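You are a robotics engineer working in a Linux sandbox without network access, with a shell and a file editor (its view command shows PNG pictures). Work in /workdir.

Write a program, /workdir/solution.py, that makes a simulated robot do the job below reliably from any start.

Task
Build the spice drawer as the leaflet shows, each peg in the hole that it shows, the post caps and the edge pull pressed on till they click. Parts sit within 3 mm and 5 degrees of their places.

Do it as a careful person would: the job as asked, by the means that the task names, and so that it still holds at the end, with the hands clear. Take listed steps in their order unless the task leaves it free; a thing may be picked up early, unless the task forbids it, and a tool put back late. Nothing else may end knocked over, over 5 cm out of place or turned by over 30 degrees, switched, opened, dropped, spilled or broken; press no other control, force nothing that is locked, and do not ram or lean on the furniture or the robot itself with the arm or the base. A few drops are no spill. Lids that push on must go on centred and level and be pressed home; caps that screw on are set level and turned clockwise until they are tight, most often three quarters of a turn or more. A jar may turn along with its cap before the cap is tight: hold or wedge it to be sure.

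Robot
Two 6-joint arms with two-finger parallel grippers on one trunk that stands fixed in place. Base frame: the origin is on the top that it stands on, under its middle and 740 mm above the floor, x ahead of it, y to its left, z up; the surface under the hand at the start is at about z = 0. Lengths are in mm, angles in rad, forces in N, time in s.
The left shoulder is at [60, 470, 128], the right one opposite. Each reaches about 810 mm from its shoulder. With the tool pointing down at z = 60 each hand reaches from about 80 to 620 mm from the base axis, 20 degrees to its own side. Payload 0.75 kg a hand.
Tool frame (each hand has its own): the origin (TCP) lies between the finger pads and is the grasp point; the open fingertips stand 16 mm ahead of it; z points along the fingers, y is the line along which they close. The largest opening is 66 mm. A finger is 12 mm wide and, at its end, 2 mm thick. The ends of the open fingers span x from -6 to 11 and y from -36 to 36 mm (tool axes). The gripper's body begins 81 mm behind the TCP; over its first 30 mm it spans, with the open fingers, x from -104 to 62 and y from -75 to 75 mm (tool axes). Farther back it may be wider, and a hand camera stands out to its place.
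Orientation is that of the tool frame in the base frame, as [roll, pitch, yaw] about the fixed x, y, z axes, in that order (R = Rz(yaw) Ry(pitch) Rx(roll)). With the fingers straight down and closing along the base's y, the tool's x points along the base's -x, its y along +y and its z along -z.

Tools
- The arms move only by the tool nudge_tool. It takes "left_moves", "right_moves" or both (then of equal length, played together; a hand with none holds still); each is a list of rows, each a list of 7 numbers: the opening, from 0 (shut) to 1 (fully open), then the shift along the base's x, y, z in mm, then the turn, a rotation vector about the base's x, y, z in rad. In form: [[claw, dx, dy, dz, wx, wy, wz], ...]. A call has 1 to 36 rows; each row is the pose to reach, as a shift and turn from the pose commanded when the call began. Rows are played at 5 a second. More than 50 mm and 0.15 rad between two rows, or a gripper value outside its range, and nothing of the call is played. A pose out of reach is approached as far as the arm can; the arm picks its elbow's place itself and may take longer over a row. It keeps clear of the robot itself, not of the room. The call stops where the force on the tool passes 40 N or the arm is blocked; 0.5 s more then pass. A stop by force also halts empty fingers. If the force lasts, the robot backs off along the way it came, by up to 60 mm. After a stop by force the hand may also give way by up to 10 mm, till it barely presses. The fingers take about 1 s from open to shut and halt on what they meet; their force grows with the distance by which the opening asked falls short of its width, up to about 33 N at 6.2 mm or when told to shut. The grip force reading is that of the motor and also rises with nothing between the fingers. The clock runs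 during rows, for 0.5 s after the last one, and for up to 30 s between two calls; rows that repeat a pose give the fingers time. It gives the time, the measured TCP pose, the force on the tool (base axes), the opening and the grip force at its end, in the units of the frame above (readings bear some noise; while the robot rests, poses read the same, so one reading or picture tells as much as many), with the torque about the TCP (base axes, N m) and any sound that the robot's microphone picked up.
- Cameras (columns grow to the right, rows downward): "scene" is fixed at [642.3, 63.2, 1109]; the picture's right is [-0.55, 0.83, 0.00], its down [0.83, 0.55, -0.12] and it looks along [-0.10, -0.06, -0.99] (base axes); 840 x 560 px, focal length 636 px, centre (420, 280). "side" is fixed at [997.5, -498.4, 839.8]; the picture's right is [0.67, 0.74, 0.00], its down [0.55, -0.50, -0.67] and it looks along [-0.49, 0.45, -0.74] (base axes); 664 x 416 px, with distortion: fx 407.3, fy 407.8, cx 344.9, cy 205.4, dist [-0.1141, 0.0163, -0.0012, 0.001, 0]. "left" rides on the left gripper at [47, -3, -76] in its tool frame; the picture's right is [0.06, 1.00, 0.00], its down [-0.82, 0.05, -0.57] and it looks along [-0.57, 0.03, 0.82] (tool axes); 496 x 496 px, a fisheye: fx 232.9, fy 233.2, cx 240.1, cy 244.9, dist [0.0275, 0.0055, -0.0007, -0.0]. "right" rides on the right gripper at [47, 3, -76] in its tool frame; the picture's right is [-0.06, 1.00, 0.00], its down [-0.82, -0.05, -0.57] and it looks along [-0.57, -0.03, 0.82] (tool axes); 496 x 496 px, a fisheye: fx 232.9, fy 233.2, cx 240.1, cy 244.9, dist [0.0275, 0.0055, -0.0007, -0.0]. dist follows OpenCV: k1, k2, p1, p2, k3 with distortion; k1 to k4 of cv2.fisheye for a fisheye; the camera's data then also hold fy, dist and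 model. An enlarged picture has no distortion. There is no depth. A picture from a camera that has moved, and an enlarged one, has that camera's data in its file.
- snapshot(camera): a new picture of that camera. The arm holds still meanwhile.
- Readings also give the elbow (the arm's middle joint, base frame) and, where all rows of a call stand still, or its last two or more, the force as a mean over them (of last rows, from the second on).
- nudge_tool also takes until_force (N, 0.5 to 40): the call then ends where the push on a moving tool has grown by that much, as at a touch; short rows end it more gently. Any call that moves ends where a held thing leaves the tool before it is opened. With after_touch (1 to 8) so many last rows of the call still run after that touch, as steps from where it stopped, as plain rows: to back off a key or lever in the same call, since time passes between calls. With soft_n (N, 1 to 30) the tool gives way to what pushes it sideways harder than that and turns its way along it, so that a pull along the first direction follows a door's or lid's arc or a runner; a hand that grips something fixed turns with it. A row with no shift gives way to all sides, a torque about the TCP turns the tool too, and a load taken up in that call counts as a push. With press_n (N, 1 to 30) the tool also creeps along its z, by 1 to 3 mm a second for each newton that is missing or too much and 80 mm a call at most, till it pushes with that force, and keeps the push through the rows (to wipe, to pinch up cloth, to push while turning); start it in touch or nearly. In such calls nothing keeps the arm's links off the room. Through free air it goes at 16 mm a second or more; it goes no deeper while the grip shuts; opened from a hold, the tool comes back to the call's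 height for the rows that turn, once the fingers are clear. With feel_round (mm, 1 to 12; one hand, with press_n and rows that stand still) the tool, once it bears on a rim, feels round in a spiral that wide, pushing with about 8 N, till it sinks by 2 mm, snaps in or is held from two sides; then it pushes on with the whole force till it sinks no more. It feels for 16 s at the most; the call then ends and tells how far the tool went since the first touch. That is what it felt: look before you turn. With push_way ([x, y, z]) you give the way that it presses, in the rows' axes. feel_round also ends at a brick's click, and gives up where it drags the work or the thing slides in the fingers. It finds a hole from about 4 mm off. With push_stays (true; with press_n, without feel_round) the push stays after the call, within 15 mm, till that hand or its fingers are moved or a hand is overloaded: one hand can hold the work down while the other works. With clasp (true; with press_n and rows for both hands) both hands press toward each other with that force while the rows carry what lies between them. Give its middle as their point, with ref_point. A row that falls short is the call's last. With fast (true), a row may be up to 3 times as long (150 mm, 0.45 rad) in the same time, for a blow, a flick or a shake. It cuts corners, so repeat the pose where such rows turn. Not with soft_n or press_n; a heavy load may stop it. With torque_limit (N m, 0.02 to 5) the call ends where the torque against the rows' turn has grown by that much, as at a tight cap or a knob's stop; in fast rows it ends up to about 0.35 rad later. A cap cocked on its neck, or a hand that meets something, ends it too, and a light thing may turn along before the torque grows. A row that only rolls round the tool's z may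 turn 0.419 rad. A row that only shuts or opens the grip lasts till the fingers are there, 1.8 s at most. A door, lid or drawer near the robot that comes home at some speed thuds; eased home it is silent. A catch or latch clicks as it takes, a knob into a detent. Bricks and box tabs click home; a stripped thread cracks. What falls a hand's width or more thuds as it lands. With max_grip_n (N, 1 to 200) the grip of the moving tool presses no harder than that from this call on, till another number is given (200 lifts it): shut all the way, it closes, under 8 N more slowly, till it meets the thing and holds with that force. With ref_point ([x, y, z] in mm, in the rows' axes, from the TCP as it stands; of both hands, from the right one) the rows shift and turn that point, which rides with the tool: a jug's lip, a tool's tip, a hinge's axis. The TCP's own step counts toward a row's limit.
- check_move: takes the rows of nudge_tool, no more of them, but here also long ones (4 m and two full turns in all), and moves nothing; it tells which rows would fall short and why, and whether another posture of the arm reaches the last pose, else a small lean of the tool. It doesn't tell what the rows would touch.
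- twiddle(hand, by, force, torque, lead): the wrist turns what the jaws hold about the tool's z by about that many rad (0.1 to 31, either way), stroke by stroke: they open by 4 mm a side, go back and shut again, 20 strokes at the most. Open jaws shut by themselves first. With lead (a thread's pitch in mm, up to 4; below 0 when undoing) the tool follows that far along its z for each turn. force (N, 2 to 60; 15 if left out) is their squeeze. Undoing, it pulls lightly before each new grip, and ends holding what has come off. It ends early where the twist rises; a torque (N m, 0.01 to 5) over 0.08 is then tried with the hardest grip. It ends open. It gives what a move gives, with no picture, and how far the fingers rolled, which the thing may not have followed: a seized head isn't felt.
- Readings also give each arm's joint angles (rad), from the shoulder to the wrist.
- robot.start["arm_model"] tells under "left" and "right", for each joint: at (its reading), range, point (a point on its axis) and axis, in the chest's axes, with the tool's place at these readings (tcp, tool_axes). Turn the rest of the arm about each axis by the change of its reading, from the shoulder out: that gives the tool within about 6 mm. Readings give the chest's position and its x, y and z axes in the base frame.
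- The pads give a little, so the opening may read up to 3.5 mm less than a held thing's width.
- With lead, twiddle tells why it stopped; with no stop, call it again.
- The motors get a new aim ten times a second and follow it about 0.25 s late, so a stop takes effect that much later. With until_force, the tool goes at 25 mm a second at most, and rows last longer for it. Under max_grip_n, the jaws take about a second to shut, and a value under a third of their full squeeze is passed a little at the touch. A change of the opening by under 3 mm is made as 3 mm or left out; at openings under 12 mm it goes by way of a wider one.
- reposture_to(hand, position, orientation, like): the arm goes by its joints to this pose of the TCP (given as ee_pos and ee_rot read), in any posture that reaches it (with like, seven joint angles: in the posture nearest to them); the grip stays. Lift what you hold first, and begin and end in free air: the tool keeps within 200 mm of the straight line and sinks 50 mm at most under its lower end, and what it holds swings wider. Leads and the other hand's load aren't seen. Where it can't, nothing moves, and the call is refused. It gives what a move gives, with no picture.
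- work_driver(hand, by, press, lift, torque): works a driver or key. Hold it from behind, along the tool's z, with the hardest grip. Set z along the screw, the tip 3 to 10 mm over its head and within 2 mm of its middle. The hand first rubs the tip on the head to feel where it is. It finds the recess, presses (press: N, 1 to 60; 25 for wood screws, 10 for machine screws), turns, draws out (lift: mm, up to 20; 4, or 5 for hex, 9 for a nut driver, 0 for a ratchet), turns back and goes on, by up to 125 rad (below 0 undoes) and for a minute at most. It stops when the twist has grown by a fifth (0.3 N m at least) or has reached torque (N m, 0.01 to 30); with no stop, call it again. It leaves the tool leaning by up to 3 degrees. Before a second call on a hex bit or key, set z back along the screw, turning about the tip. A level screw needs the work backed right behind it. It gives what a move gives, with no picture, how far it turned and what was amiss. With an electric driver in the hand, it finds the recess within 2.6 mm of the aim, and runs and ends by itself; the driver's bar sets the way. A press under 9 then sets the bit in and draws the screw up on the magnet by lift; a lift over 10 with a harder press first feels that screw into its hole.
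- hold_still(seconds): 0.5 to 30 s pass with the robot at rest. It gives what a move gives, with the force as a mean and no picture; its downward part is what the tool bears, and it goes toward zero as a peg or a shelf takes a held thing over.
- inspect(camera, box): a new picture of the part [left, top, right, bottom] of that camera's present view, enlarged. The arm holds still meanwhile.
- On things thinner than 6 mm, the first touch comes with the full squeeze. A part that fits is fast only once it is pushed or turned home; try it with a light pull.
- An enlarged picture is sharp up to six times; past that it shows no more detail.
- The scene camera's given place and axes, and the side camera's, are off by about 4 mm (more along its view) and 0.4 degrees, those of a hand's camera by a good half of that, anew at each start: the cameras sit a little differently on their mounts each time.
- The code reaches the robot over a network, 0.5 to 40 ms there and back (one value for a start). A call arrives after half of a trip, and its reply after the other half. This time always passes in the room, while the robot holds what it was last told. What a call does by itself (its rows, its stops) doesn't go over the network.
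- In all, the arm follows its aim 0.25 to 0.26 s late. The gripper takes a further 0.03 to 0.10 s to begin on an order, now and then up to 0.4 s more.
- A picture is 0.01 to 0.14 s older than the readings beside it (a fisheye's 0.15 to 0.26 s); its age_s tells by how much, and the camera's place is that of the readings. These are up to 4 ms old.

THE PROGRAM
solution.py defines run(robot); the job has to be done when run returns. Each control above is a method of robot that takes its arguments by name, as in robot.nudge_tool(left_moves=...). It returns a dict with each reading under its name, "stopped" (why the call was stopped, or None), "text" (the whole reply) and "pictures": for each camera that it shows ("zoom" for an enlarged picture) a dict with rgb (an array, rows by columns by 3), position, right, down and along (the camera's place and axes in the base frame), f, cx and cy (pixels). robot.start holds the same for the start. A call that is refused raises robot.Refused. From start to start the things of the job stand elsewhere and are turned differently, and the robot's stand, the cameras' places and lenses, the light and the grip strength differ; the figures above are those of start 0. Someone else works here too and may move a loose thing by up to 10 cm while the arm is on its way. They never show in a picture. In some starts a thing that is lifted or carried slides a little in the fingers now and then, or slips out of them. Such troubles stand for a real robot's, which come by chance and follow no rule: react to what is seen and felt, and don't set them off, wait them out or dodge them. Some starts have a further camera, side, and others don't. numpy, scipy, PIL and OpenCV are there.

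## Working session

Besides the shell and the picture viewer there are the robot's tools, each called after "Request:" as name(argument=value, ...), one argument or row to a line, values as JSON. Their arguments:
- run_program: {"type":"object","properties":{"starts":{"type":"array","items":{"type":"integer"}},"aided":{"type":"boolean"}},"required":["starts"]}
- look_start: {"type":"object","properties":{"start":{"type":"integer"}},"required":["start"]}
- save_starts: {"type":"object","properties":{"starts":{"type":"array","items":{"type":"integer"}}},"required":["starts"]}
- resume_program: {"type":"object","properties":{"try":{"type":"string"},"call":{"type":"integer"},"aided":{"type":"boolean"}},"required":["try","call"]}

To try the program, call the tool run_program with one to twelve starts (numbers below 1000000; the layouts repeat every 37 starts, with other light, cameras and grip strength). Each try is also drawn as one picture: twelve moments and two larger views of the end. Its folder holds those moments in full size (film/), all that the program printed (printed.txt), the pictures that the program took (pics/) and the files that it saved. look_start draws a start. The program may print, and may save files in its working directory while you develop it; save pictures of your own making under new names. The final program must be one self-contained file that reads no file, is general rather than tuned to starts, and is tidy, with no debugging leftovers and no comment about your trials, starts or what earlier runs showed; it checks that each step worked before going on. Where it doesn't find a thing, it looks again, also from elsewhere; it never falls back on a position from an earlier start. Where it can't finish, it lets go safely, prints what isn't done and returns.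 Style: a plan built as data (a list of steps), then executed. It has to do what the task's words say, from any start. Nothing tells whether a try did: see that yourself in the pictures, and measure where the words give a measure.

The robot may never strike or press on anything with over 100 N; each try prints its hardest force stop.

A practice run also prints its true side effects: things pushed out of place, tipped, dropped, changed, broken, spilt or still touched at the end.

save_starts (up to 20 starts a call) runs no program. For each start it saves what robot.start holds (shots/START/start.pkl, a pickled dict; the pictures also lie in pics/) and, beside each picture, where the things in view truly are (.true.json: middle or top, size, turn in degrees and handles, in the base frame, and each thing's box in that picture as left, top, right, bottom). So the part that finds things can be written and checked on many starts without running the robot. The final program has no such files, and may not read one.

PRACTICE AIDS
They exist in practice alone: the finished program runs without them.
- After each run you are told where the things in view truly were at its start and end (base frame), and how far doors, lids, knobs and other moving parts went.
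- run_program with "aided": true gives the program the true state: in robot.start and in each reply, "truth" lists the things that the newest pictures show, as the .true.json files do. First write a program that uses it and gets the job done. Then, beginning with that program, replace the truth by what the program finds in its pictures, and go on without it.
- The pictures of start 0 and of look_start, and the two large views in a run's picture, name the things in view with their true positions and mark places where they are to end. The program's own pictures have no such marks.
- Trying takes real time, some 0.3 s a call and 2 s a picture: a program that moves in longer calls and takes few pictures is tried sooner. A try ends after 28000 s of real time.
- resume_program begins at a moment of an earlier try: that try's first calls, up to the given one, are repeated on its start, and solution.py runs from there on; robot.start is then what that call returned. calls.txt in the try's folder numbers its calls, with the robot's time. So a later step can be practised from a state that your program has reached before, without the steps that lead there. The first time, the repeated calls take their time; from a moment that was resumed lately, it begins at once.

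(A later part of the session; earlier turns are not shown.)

```bash
cd /workdir && sed -n 1000,1480p solution.py
```

```text
def reach_cost(arm, tools, rise):
    """The worst awkwardness at a grip, backed off from it, and lifted with the part."""
    return np.max([awkwardness(arm.posture(T)) for T in (tools, tools @ at(0, 0, -STAND_OFF), shifted(tools, UP * rise))], 0)


def tightness(tools, widths, spread, obstacles):
    """A cost for how near the hand comes to the obstacles on its way to a grip; infinite if it touches."""
    room = np.full(len(tools), 8.0)
    for width, back in itertools.product(np.unique(widths), (0, 0.4, 1)):
        some = (widths == width) & (room > 1)
        if some.any():
            hand = hand_blocks(min(66, width + spread), width).at(tools[some] @ at(0, 0, -back * STAND_OFF))
            room[some] = np.minimum(room[some], hand.clearance(obstacles, 8.0))
    return np.where(room > 1, 1.5 * ramp(room, 8, 1) ** 2, np.inf)


def access_cost(arm, tools, width, rise, spread, obstacles):
    """What it costs a hand to work at each of the tool poses."""
    cost, width = np.full(tools.shape[:-2], np.inf), np.broadcast_to(width, tools.shape[:-2])
    some = tools[..., 2, 2] < 0.1
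    cost[some] = reach_cost(arm, tools[some], rise)
    some = np.isfinite(cost)
    cost[some] += tightness(tools[some], width[some], spread, obstacles)
    some = np.isfinite(cost)
    cost[some] += 2 / np.maximum(ramp(link_blocks(arm.shoulder, arm.posture(tools[some])).clearance(obstacles, 20.0), 4, 20), 1e-9) - 2
    return np.where(cost < 50, cost, np.inf)


def grips_at(arm, kind, T, rise, spread, obstacles, extra=0.0):
    """All of a hand's grips on a part at T: one row for each turn that leaves the part the same."""
    G, width, weakness = kind.grips
    G = kind.turns[:, None] @ G
    return Grips(arm, G, np.broadcast_to(width, G.shape[:2]), access_cost(arm, T @ G, width, rise, spread, obstacles) + weakness + extra)


def meeting_tools(arm):
    """Poses over the middle of the table at which a hand can comfortably hold a part out."""
    grid = np.meshgrid((370, 430, 490), (-70, 0, 70), (200, 250), np.arange(-135, 16, 15) * DEG * arm.side,
                       np.arange(0, 1.7, 0.2), np.arange(-150, 151, 30) * DEG)
    x, y, z, heading, pitch, roll = (a.ravel() for a in grid)
    tools = tool_pose(np.c_[x, y, z], heading, pitch) @ rot_z(roll)
    cost = reach_cost(arm, tools, 0) + (z - 200) / 500
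    return tools[cost < 1.2], cost[cost < 1.2]


def fitting_pairs(givers, takers, count):
    """For the cheapest givers' grips, the best of the takers' that can hold the part at the same time: a cost and two indices."""
    depths, radii = np.array([12, 2, -15, -45, -95, -150]), np.array([5, 7, 9, 14, 25, 35])
    spines = [g.G[:, None, :3, 3] + depths[:, None] * g.G[:, None, :3, 2] for g in (givers, takers)]
    cost = givers.cost[:, None] + takers.cost
    for i, j in itertools.product(range(len(depths)), repeat=2):
        cost[norm(spines[0][:, None, i] - spines[1][:, j]) < radii[i] + radii[j]] = np.inf
    giving, taking = (hand_blocks(g.width.max() + spread, g.width.min(), 3.0) for g, spread in ((givers, RELEASE_SPREAD), (takers, PASS_SPREAD)))
    best, partner = np.full(len(cost), np.inf), np.zeros(len(cost), int)
    for _ in range(40):
        cost[cost >= np.minimum(best[:, None], np.sort(best)[:count][-1])] = np.inf
        a, b = np.unravel_index(np.argsort(cost, None)[:min(800, np.isfinite(cost).sum())], cost.shape)
        if not len(a):
            break
        between = inv(givers.G[a]) @ takers.G[b]
        room = taking.at(between).clearance(giving)
        some = room > 2.5
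        for T in (between @ at(0, 0, -30), at(0, 0, 30) @ between):
            room[some] = np.minimum(room[some], taking.at(T[some]).clearance(giving))
        for i, j, total in zip(a, b, np.where(room > 2.5, cost[a, b] + 2 * ramp(room, 10, 2.5) ** 2, np.inf)):
            if total < best[i]:
                best[i], partner[i] = total, j
        cost[a, b] = np.inf
    return [(best[i], i, partner[i]) for i in np.argsort(best)[:count] if np.isfinite(best[i])]


def hand_overs(kind, givers, tails, obstacles, count=30):
    """Routes that begin with one of the givers' grips and go on, by a hand-over, with one of the tails."""
    if not len(givers.G) or not tails:
        return []
    takers = Grips(givers.arm.other, *map(np.array, zip(*[(r.grips[0].G, r.grips[0].width, r.cost) for r in tails])))
    tools, ease = meeting_tools(givers.arm)
    routes = []
    for cost, i, j in fitting_pairs(givers, takers, count):
        parts = tools @ inv(givers.G[i])
        total = ease + reach_cost(takers.arm, parts @ takers.G[j], 0)
        best = np.argsort(total)[:60:4]
        sides = [Blocks.joined([hand_blocks(g.width + PASS_SPREAD).at(parts[best] @ g.G @ at(0, 0, -back)) for back in (0, STAND_OFF)]
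                               + [link_blocks(g.arm.shoulder, g.arm.posture(parts[best] @ g.G))]) for g in (givers[i], takers[j])]
        room = Blocks.joined(sides + [kind.shape.blocks.at(parts[best])]).clearance(obstacles, 25.0)
        best = best[(room >= 25) & np.isfinite(total[best])]
        if len(best):
            routes.append(Route(cost + total[best[0]] + HAND_OVER_COST, [givers[i]] + tails[j].grips, [parts[best[0]]] + tails[j].meetings))
    return routes


def best_route(kind, direct, givers, ends, obstacles, most=3):
    """The cheapest of the direct routes and those with hand-overs from the givers' grips to each arm's ends (as grips_at gives them)."""
    routes, tails, turns = [Route(np.inf, [], [])] + direct, {}, kind.turns[::max(1, len(kind.turns) // 8)]
    for arm in ends:
        last = Grips(arm, *kind.grips[:2], ends[arm].cost.min(0)).sample(220)
        tails[arm] = [Route(cost, [Grips(arm, T @ G, width, cost)], []) for T in turns for G, width, cost in zip(last.G, last.width, last.cost)]
    for more in reversed(range(most)):
        for grips in givers:
            least = grips.cost.min(initial=np.inf) + min([r.cost for r in tails[grips.arm.other]], default=np.inf) + HAND_OVER_COST
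            if least < min(r.cost for r in routes):
                routes += hand_overs(kind, grips, tails[grips.arm.other], obstacles)
        if not more or np.isfinite(min(r.cost for r in routes)):
            break
        tails = {arm: hand_overs(kind, Grips(arm, *kind.grips).sample(120), tails[arm.other], obstacles, 120) for arm in ends}
    return min(routes, key=lambda r: r.cost)


def route_from_rest(kind, T, ends, obstacles, most):
    """The cheapest route for a part that rests at T."""
    direct, givers = [], []
    for arm in ends:
        starts = grips_at(arm, kind, T, LIFT, PICK_SPREAD, obstacles)
        first = starts[starts.cost.argmin(0), np.arange(starts.cost.shape[1])]
        total = first.cost + ends[arm].cost.min(0)
        direct.append(Route(total.min(), [first[total.argmin()]], []))
        givers.append(first.sample(220))
    return best_route(kind, direct, givers, ends, obstacles, most)


# ---------------------------------------------------------------- the arms

class Trouble(Exception):
    """A move or a check that didn't come out as it should."""


class Snag(Trouble):
    """A part that is still in the hand hasn't gone into its place."""


class NoWay(Trouble):
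    """No arm can bring a part to its place as things stand."""


class Link:
    """The robot's controls, with the latest readings."""

    def __init__(self, robot):
        self.robot, self.now, self.clicks = robot, dict(robot.start), 0
        self.lenses = {camera: View(camera, picture) for camera, picture in robot.start["pictures"].items()}

    def call(self, name, **arguments):
        try:
            reply = getattr(self.robot, name)(**arguments)
        except self.robot.Refused as refusal:
            raise Trouble(f"{name} was refused: {refusal}") from None
        self.now.update(reply)
        self.clicks += sum(line.startswith("heard") and ("snap" in line or "click" in line) for line in reply["text"].splitlines())
        return reply

    def picture(self, camera):
        return View(camera, self.call("snapshot", camera=camera)["pictures"][camera])

    def close_up(self, camera, T, points, most=6.0):
        """An enlarged picture of the points, from the camera at T."""
        frame = self.lenses[camera].box_round(T, points, most)
        return View(camera, self.call("inspect", camera=camera, box=[int(round(b)) for b in frame])["pictures"]["zoom"])


class Arm:
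    """One arm. Poses given to it are true ones: it learns how its readings err, and allows for its joints' sag and friction."""

    ERROR_SPREAD = np.r_[np.array([1.5, 1.0, 1.0, 3, 3, 4]) * DEG, 10, 10, 3, 0.4, 0.4, 0.6, np.full(3, 0.25 * DEG)]
    # In mrad: a joint's sag and friction, as a constant and for each metre of the hand's lever about it.
    SAG = np.array([[0, -6.6, 0, 0, 0, 0], [0, 55.6, 31.1, 132, 95, 0]])
    FRICTION = np.array([[5.2, 0, 7.8, 1.5, 1.4, 4.2], [0, 26.5, 0, 0, 0, 0]])
    STIFFNESS = np.array([43.0, 265.0, 227.0, 78.0, 37.0, 10.0]) * 1e3

    def __init__(self, link, hand):
        self.link, self.hand, self.side, self.base, self.other = link, hand, SIDE[hand], SHOULDER[hand], None
        self.mount = inv(self.read_pose()) @ link.lenses[hand].T
        self.error, self.sightings, self.bias = np.zeros(15), [], SAME
        self.trim, self.lead, self.push, self.claw = np.zeros(6), np.zeros(6), np.zeros(6), 1.0
        self.load, self.load_width, self.grasp = None, 0.0, SAME
        self.meant = self.read_joints()
        self.aim, self.aim_known = self.meant - self.slack(self.meant)[0], False

    def reading(self, name):
        return self.link.now[f"{self.hand}_{name}"]

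    def read_pose(self):
        return pose(self.reading("ee_pos"), Rotation.from_euler("xyz", self.reading("ee_rot")).as_matrix())

    def read_joints(self):
        return joints(self.base, self.read_pose())

    @property
    def width(self):
        return self.reading("width")

    @property
    def holds(self):
        return self.width > self.load_width - 4

    def modelled(self, read, error):
        return forward(self.base + error[6:9], read + error[:6])

    @property
    def shoulder(self):
        return self.base + self.error[6:9]

    def posture(self, T):
        """The true joint angles with the tool at T."""
        return joints(self.shoulder, T)

    @property
    def T(self):
        """Where the tool truly is."""
        return self.bias @ self.modelled(self.read_joints(), self.error)

    @property
    def camera_in_tool(self):
        return self.mount @ small_pose(self.error[9:])

    @property
    def camera(self):
        return self.T @ self.camera_in_tool

    @property
    def shapes(self):
        """The hand and the links, each with its pose."""
        hand = Shape(finger_boxes(self.width + 1) + HAND_BODY, spacing=1e3)
        return [(hand, self.T), *zip(LINKS, link_poses(self.shoulder, self.read_joints() + self.error[:6]))]

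    def joints_for(self, T):
        """What the joints read with the tool truly at T."""
        return self.posture(inv(self.bias) @ T) - self.error[:6]

    def learn(self, camera, spread):
        """Takes in where the camera was seen to be, and fits the errors of the readings anew."""
        floor = np.diag(np.r_[0.5, 0.5, 0.5, np.full(3, 0.12 * DEG)] ** 2)
        self.sightings.append((self.read_joints(), inv(camera), np.linalg.cholesky(np.linalg.inv(spread + floor)).T))
        read, back, weight = (np.array(column) for column in zip(*self.sightings))

        def misses(error):
            D = back @ self.modelled(read, error) @ self.mount @ small_pose(error[9:])
            return np.einsum("nij,nj->ni", weight, np.c_[D[:, :3, 3], turn_vector(D[:, :3, :3])])

        for _ in range(2):
            r = misses(self.error)
            J = np.stack([(misses(self.error + d) - r) * 1e3 for d in np.diag(self.ERROR_SPREAD * 1e-3)], -1)
            w = 1 / (1 + (r ** 2).sum(1) / 20) if len(r) > 4 else np.ones(len(r))
            H = np.einsum("n,nij,nik->jk", w, J, J) + np.eye(15)
            g = np.einsum("n,nij,ni->j", w, J, r) + self.error / self.ERROR_SPREAD
            self.error = self.error - np.linalg.solve(H, g) * self.ERROR_SPREAD

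    def correct(self, camera):
        """Makes up, for moves nearby, what is left between the model and where the camera was seen to be."""
        self.bias = squared_up(camera @ inv(self.modelled(self.read_joints(), self.error) @ self.camera_in_tool))

    def levers(self, q, force, point):
        """The torque in each joint of a force at a point of the tool."""
        return np.r_[force, np.cross(forward(self.base, q)[:3, :3] @ point, force)] @ jacobian(q)

    def slack(self, q):
        """How far weight pulls each joint past its aim, and how far friction lets it stand off from there."""
        lever = self.levers(q, -UP, (0, 0, -130)) / 1000
        sag = (self.SAG[0] + self.SAG[1] * lever) / 1000 + self.trim
        if self.load:
            shape = self.load.kind.shape
            sag += self.levers(q, -UP * shape.weight, apply(self.load.local, shape.middle)) / self.STIFFNESS
        return sag, (self.FRICTION[0] + self.FRICTION[1] * np.abs(lever)) / 1000

    def rows(self, aims):
        start, poses = forward(self.base, self.aim), forward(self.base, np.array(aims))
        return np.c_[np.full(len(poses), self.claw), poses[:, :3, 3] - start[:3, 3], turn_vector(poses[:, :3, :3] @ start[:3, :3].T)].tolist()

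    def lose_aim(self):
        """After a stop the robot takes the place where the arm stands for its aim."""
        self.aim, self.push, self.aim_known = self.read_joints(), np.zeros(6), False
        self.stand()

    def renew_aim(self):
        """In free air, gives the arm an aim that is known again."""
        if not self.aim_known:
            aim = self.read_joints() - self.slack(self.read_joints())[0]
            T = forward(self.base, aim)
            self.link.call("reposture_to", hand=self.hand, position=T[:3, 3].tolist(),
                           orientation=Rotation.from_matrix(T[:3, :3]).as_euler("xyz").tolist())
            self.aim, self.aim_known = aim, True
            self.stand()

    def play(self, aims):
        return play(self.link, {self: aims})

    def aims_along(self, path, forces=(0, 0, 0), point=(0, 0, 0)):
        """Aims that lead each joint along the path by as much as friction holds it back, with a point of the tool pushing, eased in."""
        aims, before = [], self.push
        for i, (q, force) in enumerate(zip(path, np.broadcast_to(forces, (len(path), 3)))):
            sag, friction = self.slack(q)
            self.push = before + (self.levers(q, force, point) / self.STIFFNESS - before) * min(1, (i + 1) / min(4, len(path)))
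            self.lead = np.clip(self.lead + 4 * (q - self.meant), -friction, friction)
            self.meant = q
            aims.append(np.clip(q + self.lead + self.push - sag, JOINT_LOW, JOINT_HIGH))
        return aims

    def line(self, poses, speed):
        """Joint angles, a row apart, along straight lines from where the arm is meant to be through the poses."""
        way = [self.bias @ self.modelled(self.meant, self.error)]
        for goal in poses:
            start = way[-1]
            distance, angle = gap(start, goal)
            count = int(max(1, np.ceil(distance / speed), np.ceil(angle / min(0.12, speed / 150))))
            way += [blend(start, goal, (i + 1) / count) for i in range(count)]
        return self.joints_for(np.array(way[1:]))

    def glide(self, path):
        """Follows joint angles through free air, and trims the sag by where the arm comes to rest."""
        aims = self.aims_along(path)
        if not self.play(aims + aims[-1:]):
            raise Trouble(f"a move of the {self.hand} arm was cut short ({self.link.now['stopped']})")
        miss = self.read_joints() - self.meant
        shortfall = norm((jacobian(self.meant) @ miss)[:3])
        self.aim_known &= shortfall < 9
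        if shortfall > 18:
            self.lose_aim()
            raise Trouble(f"the {self.hand} arm fell short")
        self.trim = 0.9 * self.trim + 0.2 * np.clip(miss, -0.01, 0.01)
        self.stand()

    def stand(self):
        """Takes the place where the arm stands for the one that is meant."""
        self.meant = self.read_joints()
        sag, friction = self.slack(self.meant)
        self.lead = np.clip(self.aim - self.push + sag - self.meant, -friction, friction)

    def go(self, *poses, speed=25.0):
        self.glide(self.line(poses, speed))

    def swing(self, *postures):
        """Goes through the joint angles, straight in joint space and easing at each."""
        path = [self.meant]
        for q in postures:
            count = int(np.abs((q - path[-1]) * [1, 1, 0.8, 0.6, 0.6, 0.6]).max() / 0.06) + 3
            path += list(path[-1] + (q - path[-1]) * (1 - np.cos(np.linspace(0, np.pi, count + 1)[1:, None])) / 2)
        self.glide(path[1:])

    def bear(self, poses, force, point, speed=3.0):
        """Goes through poses with a point of the tool pushing by a force; says whether it ran to the end."""
        path = list(self.line(poses, speed))
        return self.play(self.aims_along(path + path[-1:] * max(1, 4 - len(path)), force, point))

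    def give(self, point):
        """The matrix that tells how far a point of the tool gives to a force."""
        J = np.array([self.levers(self.meant, axis, point) for axis in np.eye(3)])
        return J / self.STIFFNESS @ J.T

    def slack_aims(self, weight=0.0):
        """Aims that take the strain off the arm where it stands, but for a weight with which it bears down."""
        self.stand()
        self.lead = np.zeros(6)
        return self.aims_along([self.meant] * 4, -UP * weight)

    def relax(self, weight=0.0):
        self.play(self.slack_aims(weight))

    def grip(self, width, rows=1):
        self.claw = min(1.0, width / 66)
        self.play([self.aim] * rows)


def play(link, aims):
    """Sends the arms' joint aims together, a row for each and more where they lie far apart; says whether all were played."""
    arms, steps = list(aims), []
    way = np.array([[arm.aim, *aims[arm]] for arm in arms]).transpose(1, 0, 2)
    for last, aim in zip(way, way[1:]):
        distance, angle = np.max([gap(forward(arm.base, a), forward(arm.base, b)) for arm, a, b in zip(arms, last, aim)], 0)
        steps += list(np.linspace(last, aim, int(max(distance / 42, angle / 0.13)) + 2)[1:])
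    for first in range(0, len(steps), 36):
        batch = dict(zip(arms, np.transpose(steps[first:first + 36], (1, 0, 2))))
        reply = link.call("nudge_tool", **{arm.hand + "_moves": arm.rows(batch[arm]) for arm in arms})
        for arm in arms:
            arm.aim = batch[arm][-1]
            arm.aim_known &= f"{arm.hand} hand out of reach" not in reply["text"]
            if reply["stopped"]:
                arm.lose_aim()
        if reply["stopped"]:
            return False
    return True


# ---------------------------------------------------------------- the robot among its things

TABLE = Blocks.of(box(-300, 1000, -1000, 1000, -100, 0))
ROBOT_FRAME = Blocks.of([box(-80, 90, -70, 70, 0, 1200)] + [square(half, 0, top, 60, 470 * side) for side in (-1, 1) for half, top in ((112, 45), (68, 175))])
PARKED = {hand: joints(SHOULDER[hand], tool_pose((300, 500 * side, 320), 0, 0.1)) for hand, side in SIDE.items()}
STANDING, LEANING, EDGE_ON = (4, 4, 0.4, 1.0, 0.3, 3), (3, 3, 0.4, 2, 2, 3), (1, 4, 0.4, 1.0, 0.3, 3)
HELD = (4, 0.8, 4, 0.8, 4, 0.8)
CAMERA_OFF = offset_grid((3, 3), (3, 3), 0, (2.5, 0.5), (2.5, 0.5), (1, 1))
GONE, SEEN, WELL_SEEN = 0.3, 0.45, 0.7
LEEWAY = 4.0


class Thing:
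    """A part or a fixture. Its pose is kept in the frame of the thing or arm that holds it.
    A part has strayed if it was found away from its place; glimpse is then the picture that showed it, till it has been sized up."""

    def __init__(self, kind, T, holder=None):
        self.kind, self.fitted, self.score, self.strayed, self.glimpse = kind, False, WELL_SEEN, False, None
        self.put(T, holder)

    def put(self, T, holder=None):
        self.holder, self.local = holder, squared_up(T if holder is None else inv(holder.T) @ T)

    @property
    def T(self):
        return self.local if self.holder is None else self.holder.T @ self.local

    @property
    def corners(self):
        return apply(self.T, self.kind.shape.corners)

    @property
    def pivot(self):
        """The frame in which it is apt to shift: between the pads if held, else under its middle, with z as upright as may be."""
        if isinstance(self.holder, Arm):
            return inv(self.local) @ PAD_MIDDLE @ rot_y(np.arctan2(*self.holder.T[2, [0, 2]]))
        return SAME if self.T[2, 2] > 0.9 else inv(self.T) @ pose(apply(self.T, self.kind.shape.middle))


class Cell:
    """The arms, the cameras, and what is known of the things on the table."""

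    def __init__(self, robot):
        self.link = Link(robot)
        self.arms = left, right = [Arm(self.link, hand) for hand in SIDE]
        left.other, right.other = right, left
        self.scene = self.link.lenses["scene"].T
        self.things, self.board, self.home, self.wood, self.last_views = [], None, None, {}, []
        self.random = np.random.default_rng(0)

    def add(self, kind, T, holder=None):
        self.things.append(Thing(kind, T, holder))
        return self.things[-1]

    def forget(self, part):
        part.fitted = False
        self.things.remove(part)

    @property
    def drawer(self):
        """The drawer bottom and all that is fitted to it."""
        return [t for t in self.things if t is self.board or t.fitted]

    @property
    def fixtures(self):
        return [t for t in self.things if t.kind in (BOTTOM_KIND, TRAY_KIND, RACK_KIND)]

    def in_the_way(self, part):
        """Whether a loose part lies on the drawer bottom or close by it."""
        return part.holder in (None, self.board) and part.kind.shape.blocks.at(part.T).clearance(BOTTOM.blocks.at(self.board.T), 60.0) < 60

    def loose(self, kind):
        return [t for t in self.things if t.kind is kind and not t.fitted]

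    def lacks(self, kind):
        return sum(t.kind is kind for t in self.things) < STOCK.count(kind)

    def support(self, point, inset=0.0):
        """The fixture under a point, if there is one."""
        for fixture in self.fixtures:
            low, high = fixture.kind.shape.boxes[0]
            if (np.abs(apply(inv(fixture.T), point) - (low + high) / 2) < (high - low) / 2 - inset)[:2].all():
                return fixture
        return None

    def level(self, point, inset=0.0):
        """The height of the top under a point."""
        fixture = self.support(point, inset)
        return fixture.T[2, 3] if fixture else 0.0

    def height(self, shape, T):
        """How far a shape at T is over the tops under its corners."""
        return min(corner[2] - self.level(corner, 4) for corner in apply(T, shape.corners))

    # ---- keeping clear

    def obstacles(self, *but):
        standing = [t for t in self.things if t not in but and not isinstance(t.holder, Arm)]
        return Blocks.joined([TABLE, ROBOT_FRAME] + [t.kind.shape.blocks.at(t.T, t.kind.margin) for t in standing])
```

```bash
cd /workdir && sed -n 1480,1900p solution.py
```

```text
    @staticmethod
    def bulk(arm, read):
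        """The arm's links, hand and load with the joints at these readings."""
        tools = arm.modelled(read, arm.error)
        parts = [link_blocks(arm.shoulder, read + arm.error[:6]).at(SAME), hand_blocks(max(arm.width, 66 * arm.claw), margin=2).at(tools)]
        return Blocks.joined(parts + ([arm.load.kind.shape.blocks.at(tools @ arm.load.local)] if arm.load else []))

    def travel(self, arm, goal):
        """Takes an arm to a tool pose, or to joint readings, by a way that keeps clear of everything."""
        arm.renew_aim()
        arm.stand()
        arm.bias = SAME
        goal = goal if goal.ndim == 1 else arm.joints_for(goal)
        arm.swing(*self.clear_way(arm, arm.meant, goal), goal)

    def clear_way(self, arm, start, goal):
        """Postures to pass between two others: the first detour that is clear, or else the best one, improved by small changes."""
        fixed = Blocks.joined([self.obstacles(), self.bulk(arm.other, arm.other.read_joints())])
        tight = self.bulk(arm, np.array([start, goal])).clearance(fixed, 30.0)

        def rated(vias):
            stops = [start, *vias, goal]
            path = np.vstack([np.linspace(a, b, int(np.abs(b - a).max() / 0.04) + 2) for a, b in zip(stops, stops[1:])])
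            if (path[:, 4] < min(0.25, start[4], goal[4])).any() or (path < JOINT_LOW).any() or (path > JOINT_HIGH).any():
                return np.inf, np.inf, vias
            away = norm(forward(arm.base, path)[:, None, :3, 3] - forward(arm.base, np.array([start, goal]))[:, :3, 3])
            lack = np.maximum(np.minimum(22, (tight - 3 + 0.12 * away).min(1)) - self.bulk(arm, path).clearance(fixed, 22.0), 0)
            return lack.max() + lack.sum() / 10, lack.max(), vias

        best, detours = (np.inf, np.inf, []), self.detours(arm, start, goal)
        for _ in range(600):
            vias = next(detours, None)
            if vias is None:
                vias = np.array(list(best[2]) or [(start + goal) / 2])
                vias = vias + self.random.normal(0, 0.15, vias.shape) * (self.random.random(vias.shape) < 0.3)
            best = min(best, rated(vias), key=lambda way: way[0])
            if best[0] == 0:
                break
        if best[1] > 8 or tight[1] < -LEEWAY:
            raise Trouble(f"there is no clear way for the {arm.hand} arm")
        return best[2]

    def travel_near(self, arm, poses):
        """Travels to the first of the tool poses that is within reach and well clear, or else to the clearest."""
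        arm.bias = SAME
        read = arm.joints_for(np.array(poses))
        room = self.bulk(arm, read).clearance(self.obstacles(), 15.0)
        self.travel(arm, read[np.argmax(room - 100 * np.isinf(awkwardness(read + arm.error[:6])) - 100 * (read[:, 2] < 0.35))])

    def detours(self, arm, start, goal):
        """Lists of postures to pass on the way, the shortest first."""
        def raised(q, height):
            up = arm.joints_for(shifted(arm.modelled(q, arm.error), UP * height))
            return up if np.isfinite(awkwardness(up)) else q - [0, height / norm(forward(arm.base, q)[:2, 3] - arm.base[:2]), 0, 0, 0, 0]

        for first, last in sorted(itertools.product((0, 50, 100, 170), repeat=2), key=sum):
            yield [raised(q, height) for q, height in ((start, first), (goal, last)) if height]
        for _ in range(100):
            first, last = self.random.choice((0, 30, 80, 150), 2)
            middle = start + (goal - start) * self.random.uniform(0.2, 0.8, 6) + self.random.normal([0, -0.3, 0.1, 0, 0, 0], 0.25)
            yield [raised(start, first), middle, raised(goal, last)]

    def back_off(self, arm):
        """Takes a hand straight out from among things: upward, or if empty along its fingers where that is clearer."""
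        arm.stand()
        ways = []
        for way in [UP] + ([] if arm.load else [-arm.T[:3, 2]]):
            poses = shifted(arm.T, np.arange(0, 125, 8)[:, None] * way)
            read = arm.joints_for(poses)
            room = self.bulk(arm, read).clearance(self.obstacles(), 8.0)
            last = np.argmax(room - 100 * (read[:, 2] < min(0.45, read[0, 2])))
            ways.append((room[1:last + 1].min(initial=8.0), last, poses[last]))
        _, last, T = max(ways, key=lambda way: way[0])
        if last:
            arm.go(T, speed=6)

    def park(self, *arms):
        for arm in arms or self.arms:
            if np.abs(arm.read_joints() - PARKED[arm.hand]).max() > 0.1:
                self.travel(arm, PARKED[arm.hand])

    # ---- looking

    def eye(self, camera):
        return next((arm.camera for arm in self.arms if arm.hand == camera), self.scene)

    def sight(self, views, free=(), used=(), sigma=None):
        """Sets up a fit of the free things (each with its spread) and, if sigma is given, the cameras, helped by the used things;
        all else only hides. Gives the sight, and the bodies of the things and of the cameras, these by their names."""
        cameras = {view.camera: Body(None, self.eye(view.camera), sigma) for view in views}

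        def body(shape, T, holder, *more):
            carrier = cameras.get(holder.hand) if isinstance(holder, Arm) else None
            return Body(shape, T if carrier is None else inv(carrier.T) @ T, *more, carrier=carrier)

        things = {t: body(t.kind.shape, t.T, t.holder, free[t] if t in free else None, t in free or t in used, t.pivot) for t in self.things}
        robot = [body(shape, T, arm, None, False) for arm in self.arms for shape, T in arm.shapes]
        return Sight({view: cameras[view.camera] for view in views}, [*things.values(), *robot]), things | cameras

    def from_above(self, free):
        """Fits things in a close-up from the scene camera; gives their bodies, and leaves it to the caller to believe them."""
        sight, bodies = self.sight([self.link.close_up("scene", self.scene, np.vstack([t.corners for t in free]))], free)
        sight.refine((10, 6, 3, 2))
        return bodies

    def from_hands(self, targets, free, used, offsets=None):
        """Fits things, and the cameras if there are used things to go by, in two pictures from each of the hands: a whole one and
        a close-up of its target points. The free things are first sought at the offsets. Gives the bodies."""
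        pairs = [(self.link.picture(arm.hand), self.link.close_up(arm.hand, arm.camera, points, 3.0)) for arm, points in targets.items()]
        self.last_views = [view for pair in pairs for view in pair]
        sight, bodies = self.sight(self.last_views, free, used, (2.5, 2.5, 2.5, 1, 1, 1) if used else None)
        biases = {bodies[arm.hand]: arm.bias for arm in self.arms if arm.hand in bodies}
        starts = [inv(biases.get(b, SAME)) @ b.T for b in sight.free]
        scenery = [b for b in sight.bodies if b.used and b.carrier is None]
        for pair in pairs if used else ():
            camera = sight.views[pair[0]]
            Sight(dict.fromkeys(pair, camera), sight.bodies).only(camera, scenery, sight.search(camera, CAMERA_OFF, pair[:1], scenery))
        view, slack = (pairs[0][0], 2) if len(pairs) == 1 else (pairs[1][1], 3)
        for body in [bodies[t] for t in free if offsets is not None]:
            sight.only(body, [body], sight.search(body, offsets, [view], [body], slack, keep=4))
        sight.refine((4, 2), starts)
        for group in ([t for t in used if t not in free], [t for t in used if t is self.board]):
            scores, counts = np.array([(bodies[t].score, bodies[t].count) for t in group]).reshape(-1, 2).T
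            if counts.sum() > 80 and scores @ counts < SEEN * counts.sum():
                raise Trouble("things aren't where they were")
        return bodies

    def believe(self, bodies, things=()):
        """Takes over fitted poses: first those of the hands' cameras, then those of the things."""
        for arm in self.arms:
            if arm.hand in bodies:
                arm.correct(bodies[arm.hand].T)
        for thing in things:
            thing.put(bodies[thing].placed, thing.holder)

    def watch(self, arm, poses):
        """Takes the other hand to where it sees an arm's load from the side as that goes through the poses, and is out of its way."""
        tools = poses @ inv(arm.load.local)
        swept = [self.bulk(arm, q) for q in arm.joints_for(np.array([arm.T, *tools, tools[-1] @ at(0, 0, -STAND_OFF)]))]
        self.look_on(arm.other, arm.load, poses, tools[0, :3, 1], swept, [[(arm.shapes[0][0], T)] for T in tools])

    def look_on(self, watcher, part, poses, way, swept=(), hands=((),)):
        """Takes a hand to where it sees a part in each of the poses, as far as may be along a way or against it.
        It keeps off the swept blocks and looks past the hand that goes with each pose."""
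        watcher.grip(66)
        watcher.bias = SAME
        points = part.kind.shape.points[self.random.permutation(len(part.kind.shape.points))[:60]]
        points = np.array([apply(T, points) for T in poses])
        grid = np.meshgrid(np.arange(0, 360, 15) * DEG, np.arange(30, 81, 12) * DEG, np.arange(4) * np.pi / 2, (0, 0.25), (130, 170, 220, 280, 350))
        heading, pitch, roll, lean, distance = (a.ravel() for a in grid)
        eyes = tool_pose(points.mean((0, 1)), heading, pitch) @ rot_z(roll) @ pose(-distance[:, None] * UP)
        posts = eyes @ rot_y(lean) @ pose(-HAND_CAMERA)
        cost = awkwardness(watcher.posture(posts)) / 2 + 4 * (1 - np.abs(eyes[:, :3, 2] @ way)) + distance / 150
        if np.isinf(cost.min()):
            raise Trouble(f"the {watcher.hand} hand can't get a look at the {part.kind.name}")
        posts, cost = posts[np.isfinite(cost)], cost[np.isfinite(cost)]
        room = self.bulk(watcher, watcher.joints_for(posts)).clearance(Blocks.joined([self.obstacles(), *swept]), 40.0)
        cost += 2 * ramp(room, 40, 18) + 100 * ramp(room, 18, -20)
        posts, cost = posts[np.argsort(cost)[:80]], np.sort(cost)[:80]
        standing = [(t.kind.shape, t.T) for t in self.things if t is not part and not isinstance(t.holder, Arm)]
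        screens = [Group(standing + list(hand)) for hand in hands]
        fingers, lens = watcher.shapes[0][0], self.link.lenses[watcher.hand]
        for (i, T), (screen, P) in itertools.product(enumerate(posts), zip(screens, points)):
            camera = T @ watcher.camera_in_tool
            hidden = screen.hides(camera[:3, 3], P) | fingers.hides(HAND_CAMERA, apply(inv(T), P))
            cost[i] += 6 * (hidden | ~lens.inside(lens.project(apply(inv(camera), P)), 25)).mean() / len(poses)
        self.travel(watcher, posts[cost.argmin()])


# ---------------------------------------------------------------- taking stock

LEAFLET_LEAN = rot_y(-29.5 * DEG)
IN_RACK = [(BACK_KIND, at(-100, 0, 0, -90)), (RIBBED_KIND, at(-50, 0, 0, -90)), (PLAIN_KIND, at(0, 0, 0, 90)), (LONG_KIND, at(50, 0, 0, 90)),
           (SHORT_KIND, at(100, -75, 0, 90)), (SHORT_KIND, at(100, 75, 0, 90)), (FRONT_KIND, at(-150, 0, 0, 90))]
ON_TRAY = ([(CAP_KIND, at(40, y, 8.1)) for y in TRAY_ROW] + [(POST_KIND, at(-100, y)) for y in TRAY_ROW]
           + [(PULL_KIND, at(105, 0, 17.2))] + [(PEG_KIND, at(-30, y)) for y in TRAY_ROW])
PLACES = {RACK_KIND: IN_RACK, TRAY_KIND: ON_TRAY}
STOCK = [kind for kind, _ in IN_RACK + ON_TRAY]
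LOOKOUTS = [((400, 400, 300), -2.0, 0.1), ((470, 330, 250), -1.2, 0.0), ((400, 440, 250), 0.3, -0.2)]
ON_A_TOP, PUSHED = (8, 8, 0.01, 0.01, 0.01, 3), offset_grid((130, 3.5), (130, 3.5), 0, 0, 0, (90, 2))
# From above, the bare rest on which the pull lies has half of the pull's edges.
PULL_OR_ITS_REST = 0.63


def on_table(T):
    return T[0, 3] < 735 and abs(T[1, 3]) < 595


def clear_the_view(cell):
    """Draws each arm in if it is stretched, lifts it from the shoulder and swings it to its own side."""
    for arm in cell.arms:
        if arm.read_joints()[2] < 0.7:
            arm.go(shifted(arm.T, 50 * unit((arm.base - arm.T[:3, 3]) * (1, 1, 0))))
        q = arm.read_joints()
        reach = norm(arm.T[:2, 3] - arm.base[:2])
        arm.swing(q - [0, max(0.02, (350 - arm.T[2, 3]) / reach), 0, 0, 0, 0], PARKED[arm.hand])
        arm.renew_aim()


def lookouts(cell):
    """Names one camera after another, with the arms placed anew for each view of the table."""
    cell.park()
    yield "scene"
    for arm in cell.arms:
        for point, heading, pitch in LOOKOUTS:
            cell.travel(arm, tool_pose(np.multiply(point, (1, arm.side, 1)), arm.side * heading, pitch))
            yield from ("scene", arm.hand)
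        cell.park(arm)


def seek(cell, kind, finder, *more):
    """Looks from one place after another till the finder gives something."""
    for camera in lookouts(cell):
        found = finder(cell, camera, cell.link.picture(camera), kind, *more)
        if found is not None:
            cell.park()
            return found
    raise Trouble(f"the {kind.name} wasn't found")


def unexplained(cell, camera, view, colour):
    """How much each pixel looks like the colour, leaving out the robot, the known parts and the leaflet."""
    sight, bodies = cell.sight([view])
    known = np.zeros((view.height, view.width), np.uint8)
    for body in set(sight.bodies) - {bodies[t] for t in cell.fixtures}:
        paint(known, view, SAME, body.shape, sight.in_camera(body, view))
    return likeness(view.tint - cell.wood.get(camera, cell.wood["scene"]), colour) * (1 - cv2.dilate(known, np.ones((3, 3))))


def best_fit(cell, camera, shape, poses, sigma, pivot=None, but=()):
    """Of rough poses of a shape, the one that fits a close-up best, as a body. The things in but hide nothing."""
    found = []
    for T in poses:
        view = cell.link.close_up(camera, cell.eye(camera), apply(T, shape.corners), 4.0)
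        sight, bodies = cell.sight([view])
        body = Body(shape, T, sigma, pivot=inv(T) @ pose(apply(T, shape.middle)) if pivot is None else pivot)
        sight.bodies = [b for b in sight.bodies if b not in [bodies[t] for t in but]] + [body]
        offsets = offset_grid((9, 1), (9, 1), 0, 0, 0, (sigma[5], max(1, sigma[5] / 9)))
        sight.best_of(body, sight.search(body, offsets, [view], [body], slack=3) + [body.T])
        found.append(body)
    return max(found, key=lambda body: body.score * ramp(body.count, 0, 25), default=Body(shape, SAME))


def find_board(cell, camera, view, kind):
    """Finds the drawer bottom, and sets the scene camera's pose right by it."""
    board = Body(BOTTOM, spot_board(view, cell.eye(camera)), (20, 20, 0.01, 0.01, 0.01, 5))
    Sight({view: Body(None, cell.eye(camera))}, [board]).refine((5, 3))
    scene = Body(None, cell.scene, (4, 4, 8, 0.4, 0.4, 0.4))
    close = cell.link.close_up("scene", cell.scene, apply(board.T, BOTTOM.corners))
    if Sight({close: scene}, [board]).refine((12, 6, 3, 2)) < WELL_SEEN:
        return None
    cell.scene, cell.home, cell.wood["scene"] = scene.T, board.T, wood_tint(close, scene.T, board.T)
    return cell.add(kind, board.T)


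def follow(cell, fixture):
    """Looks where a fixture stands now, with all that is on it, as it may have been pushed; gives how far it has gone."""
    before, corners = fixture.T, fixture.corners
    things = [t for t in cell.things if fixture in (t, t.holder)]
    group = Group([(t.kind.shape, inv(before) @ t.T) for t in things])
    body = best_fit(cell, "scene", group, [before], ON_A_TOP, SAME, things)
    if body.score < 0.8 * fixture.score or gap(body.T, before)[0] > 5:
        view, rough = cell.link.picture("scene"), Body(group, before)
        poses = Sight({view: Body(None, cell.scene)}, [rough]).search(rough, PUSHED, [view], [rough], keep=4)
        moved = best_fit(cell, "scene", group, poses, ON_A_TOP, SAME, things)
        body = moved if moved.score > body.score + 0.05 else body
    if body.score > SEEN:
        fixture.put(body.T)
        fixture.score = body.score
    elif fixture is cell.board:
        raise Trouble("the drawer bottom wasn't found again")
    return np.abs(corners - fixture.corners).max()


def find_leaflet(cell, camera, view, kind):
    rough = spot(view, cell.eye(camera), unexplained(cell, camera, view, kind.colour), LEAFLET, turned([LEAFLET_LEAN], range(-15, 16, 3)), 2)
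    sheet = best_fit(cell, camera, LEAFLET, [T for _, T in rough], (15, 15, 3, 1, 2, 3), inv(LEAFLET_LEAN))
    return cell.add(kind, sheet.T) if sheet.score > GONE else None


def read_leaflet(cell, camera, view, kind):
    """Gives the holes that the leaflet shows for the pegs."""
    sheet = cell.loose(kind)[0].T
    drawing = apply(sheet, [(0, y, z) for y in (70, 185) for z in (0, 100)])
    return read_drawing(cell.link.close_up(camera, cell.eye(camera), drawing), cell.eye(camera), sheet)


def find_holder(cell, camera, view, kind, top, marks):
    """Finds the rack or the tray by the first few parts on it."""
    places = PLACES[kind]
    group = Group([(k.shape, T) for k, T in places[:marks]])
    like = unexplained(cell, camera, view, places[0][0].colour)
    rough = spot(view, cell.eye(camera), like, group, turned([at(0, 0, top)], range(-24, 25, 3)), 3)
    body = best_fit(cell, camera, Group([(group, SAME), (kind.shape, SAME)]), [T for score, T in rough if score > 0.7 * rough[0][0]], ON_A_TOP)
    if body.score < SEEN:
        return None
    holder = cell.add(kind, body.T)
    for part, place in places:
        cell.add(part, body.T @ place, holder)
    return holder


def turn_about_if_wrong(cell, part, views):
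    """Turns a part about in the mind if the pictures clearly show its marks so; gives that turn, or None.
    A part that is held, or a panel that stands, is taken to be the right way up."""
    upright = isinstance(part.holder, Arm) or part.kind.long and part.T[2, 2] > 0.9
    T, turns, evidence = part.T, [SAME, *(turn for turn in part.kind.twins if turn[2, 2] > 0 or not upright)], []
    for turn in turns:
        part.put(T @ turn, part.holder)
        sight, bodies = cell.sight(views, {part: (1, 1, 1, 0.3, 0.3, 0.3)})
        sight.refine((5, 3))
        marks = Body(part.kind.marks, bodies[part].T, carrier=bodies[part].carrier)
        sight.bodies.append(marks)
        sight.rate()
        evidence.append((marks.score - (0.5 if part.kind in (CAP_KIND, PULL_KIND) else 0.3)) * marks.count)
    best = np.argmax(evidence) if max(evidence) > evidence[0] + (15 if part.kind in (CAP_KIND, POST_KIND) else 10) else 0
    part.put(T @ turns[best], part.holder)
    return turns[best] if best else None


def find_part(cell, camera, view, kind, least=0.5):
    """Looks all over the table for one more part of a kind, in each way that it can rest."""
    eye, like, rough = cell.eye(camera), unexplained(cell, camera, view, kind.colour), []
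    like = like if kind.long else without_long_patches(view, eye, like, 140)
    for rest in kind.rests[:1 if kind is POST_KIND else None]:
        stances = turned([rest], range(0, 360 // (len(kind.turns) if abs(rest[2, 2]) > 0.9 else 1), 4 if kind.long else 15))
        rough += [(score, T) for score, T in spot(view, eye, like, kind.shape, stances, 5, level=cell.level) if on_table(T)]
    rough = sorted(rough, key=lambda found: -found[0])[:8]
    sigma = (8, 8, 1, 3, 3, min(45, 1300 / kind.size.max()))
    body = best_fit(cell, camera, kind.shape, [T for score, T in rough if score > max(0.2, 0.7 * rough[0][0])], sigma)
    if body.score * ramp(body.count, 0, 25) < least:
        return None
    middle = apply(body.T, kind.shape.middle)
    ray = middle - eye[:3, 3]
    part = cell.add(kind, shifted(body.T, -ray / ray[2] * cell.height(kind.shape, body.T)), cell.support(middle))
    part.strayed, part.glimpse = True, (cell.link.close_up(camera, eye, around(middle, kind.size.max() / 2 + 25), 5.0), eye)
    if kind.marks:
        turn_about_if_wrong(cell, part, part.glimpse[:1])
    return part


def size_up(cell, part):
    """Has a hand look at a part that has strayed. With the first glimpse, that tells how high it lies and how it leans."""
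    (first, eye), part.glimpse = part.glimpse, None
    kind, middle = part.kind, apply(part.T, part.kind.shape.middle)
    arm = min(cell.arms, key=lambda arm: norm(arm.shoulder - middle))
    cell.look_on(arm, part, part.T[None], unit(np.cross(UP, part.T[:3, kind.size.argmax()]) + 1e-3 * (middle - arm.shoulder)))
    cell.believe(cell.from_hands({arm: np.vstack([t.corners for t in cell.fixtures])}, {}, cell.fixtures))
    second = cell.link.close_up(arm.hand, arm.camera, around(middle + 15 * UP, kind.size.max() / 2 + 30), 3.0)
    body = lean_and_height(cell, part, {first: Body(None, eye), second: Body(None, arm.camera, (1, 1, 1, 0.3, 0.3, 0.3))})
    corners = apply(body.T, kind.shape.corners)
    shift = (corners - part.corners).mean(0)
    if body.score < 0.55:
        cell.forget(part)
    elif np.abs(corners - part.corners - shift).max() > 4 or norm(shift) > 12:
        sunk = max(np.clip(-cell.height(kind.shape, body.T), 0, 3), -corners[:, 2].min())
        part.put(shifted(body.T, UP * sunk), cell.support(corners.mean(0)))
    cell.park(arm)
    return part in cell.things


def lean_and_height(cell, part, views):
    """Fits a part in two views, starting from a pose that is right only as the first one shows it."""
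    shape, poses = part.kind.shape, [part.T]
    ray = unit(apply(part.T, shape.middle) - next(iter(views.values())).T[:3, 3])
    along_ray = tool_pose(apply(part.T, shape.middle), np.arctan2(ray[1], ray[0]), np.arccos(-ray[2]))
    body = Body(shape, part.T, (10, 10, 30, 30, 30, 10), pivot=inv(part.T) @ along_ray)
    sight = Sight(views, [Body(t.kind.shape, t.T, used=False) for t in cell.things if t is not part] + [body])
    reach = np.r_[6, 6, 40, np.array([45, 45, 8]) * DEG]
    for share, count, slack, keep in ((1, 80000, 5, 6), (0.3, 8000, 3, 1)):
        starts, poses = poses, []
        for body.T in starts:
            offsets = cell.random.triangular(-1, 0, 1, (count, 6)) * reach * share - (0, 0, 20 * (share == 1), 0, 0, 0)
            poses += sight.search(body, offsets, list(views), [body], slack, keep)
    body.T = part.T
    sight.best_of(body, poses + [part.T])
    return body


def retrieve(cell, camera, view, kind):
    """Finds a lost part; a faint likeness will do if a second look bears it out."""
    part = find_part(cell, camera, view, kind, GONE)
    return part if part and size_up(cell, part) else None


def only_leans(cell, part):
    """Whether a fitted part is seen close by its place, as where a neighbour pushes it aside."""
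    body = best_fit(cell, "scene", part.kind.shape, [part.T], (3, 3, 0.5, 3, 3, 2), but=[part])
    return body.score > SEEN and np.abs(apply(body.T, part.kind.shape.corners) - part.corners).max() < 8


def check_parts(cell):
    """Looks for each part where it was last, and in the empty places of the tray and the rack; forgets those that aren't there."""
    for fixture in cell.fixtures:
        for kind, place in PLACES.get(fixture.kind, ()):
            if cell.lacks(kind) and all(gap(fixture.T @ place, t.T)[0] > 15 for t in cell.things if t.kind is kind):
                cell.add(kind, fixture.T @ place, fixture)
    parts = [t for t in cell.things if t.kind in STOCK and not isinstance(t.holder, Arm)]
    while parts:
        near = [t for t in parts if t.holder is parts[0].holder and gap(t.T, parts[0].T)[0] < 350]
        bodies = cell.from_above({part: (1, 1, 0.2, 0.3, 0.3, 1) for part in near})
        for part in near:
            parts.remove(part)
            least = 0.6 * cell.board.score if part.fitted else PULL_OR_ITS_REST if part.kind is PULL_KIND else SEEN
            if bodies[part].score < least and bodies[part].count > 5 and not (part.fitted and only_leans(cell, part)):
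                cell.forget(part)
            elif not part.fitted:
                part.put(bodies[part].T, part.holder)


def look_round(cell):
    """Takes stock of the fixtures and the parts from above."""
    for fixture in cell.fixtures:
        follow(cell, fixture)
    check_parts(cell)
    for kind in sorted(STOCK, key=lambda kind: -kind.shape.weight):
        if cell.lacks(kind):
            find_part(cell, "scene", cell.link.picture("scene"), kind)
```

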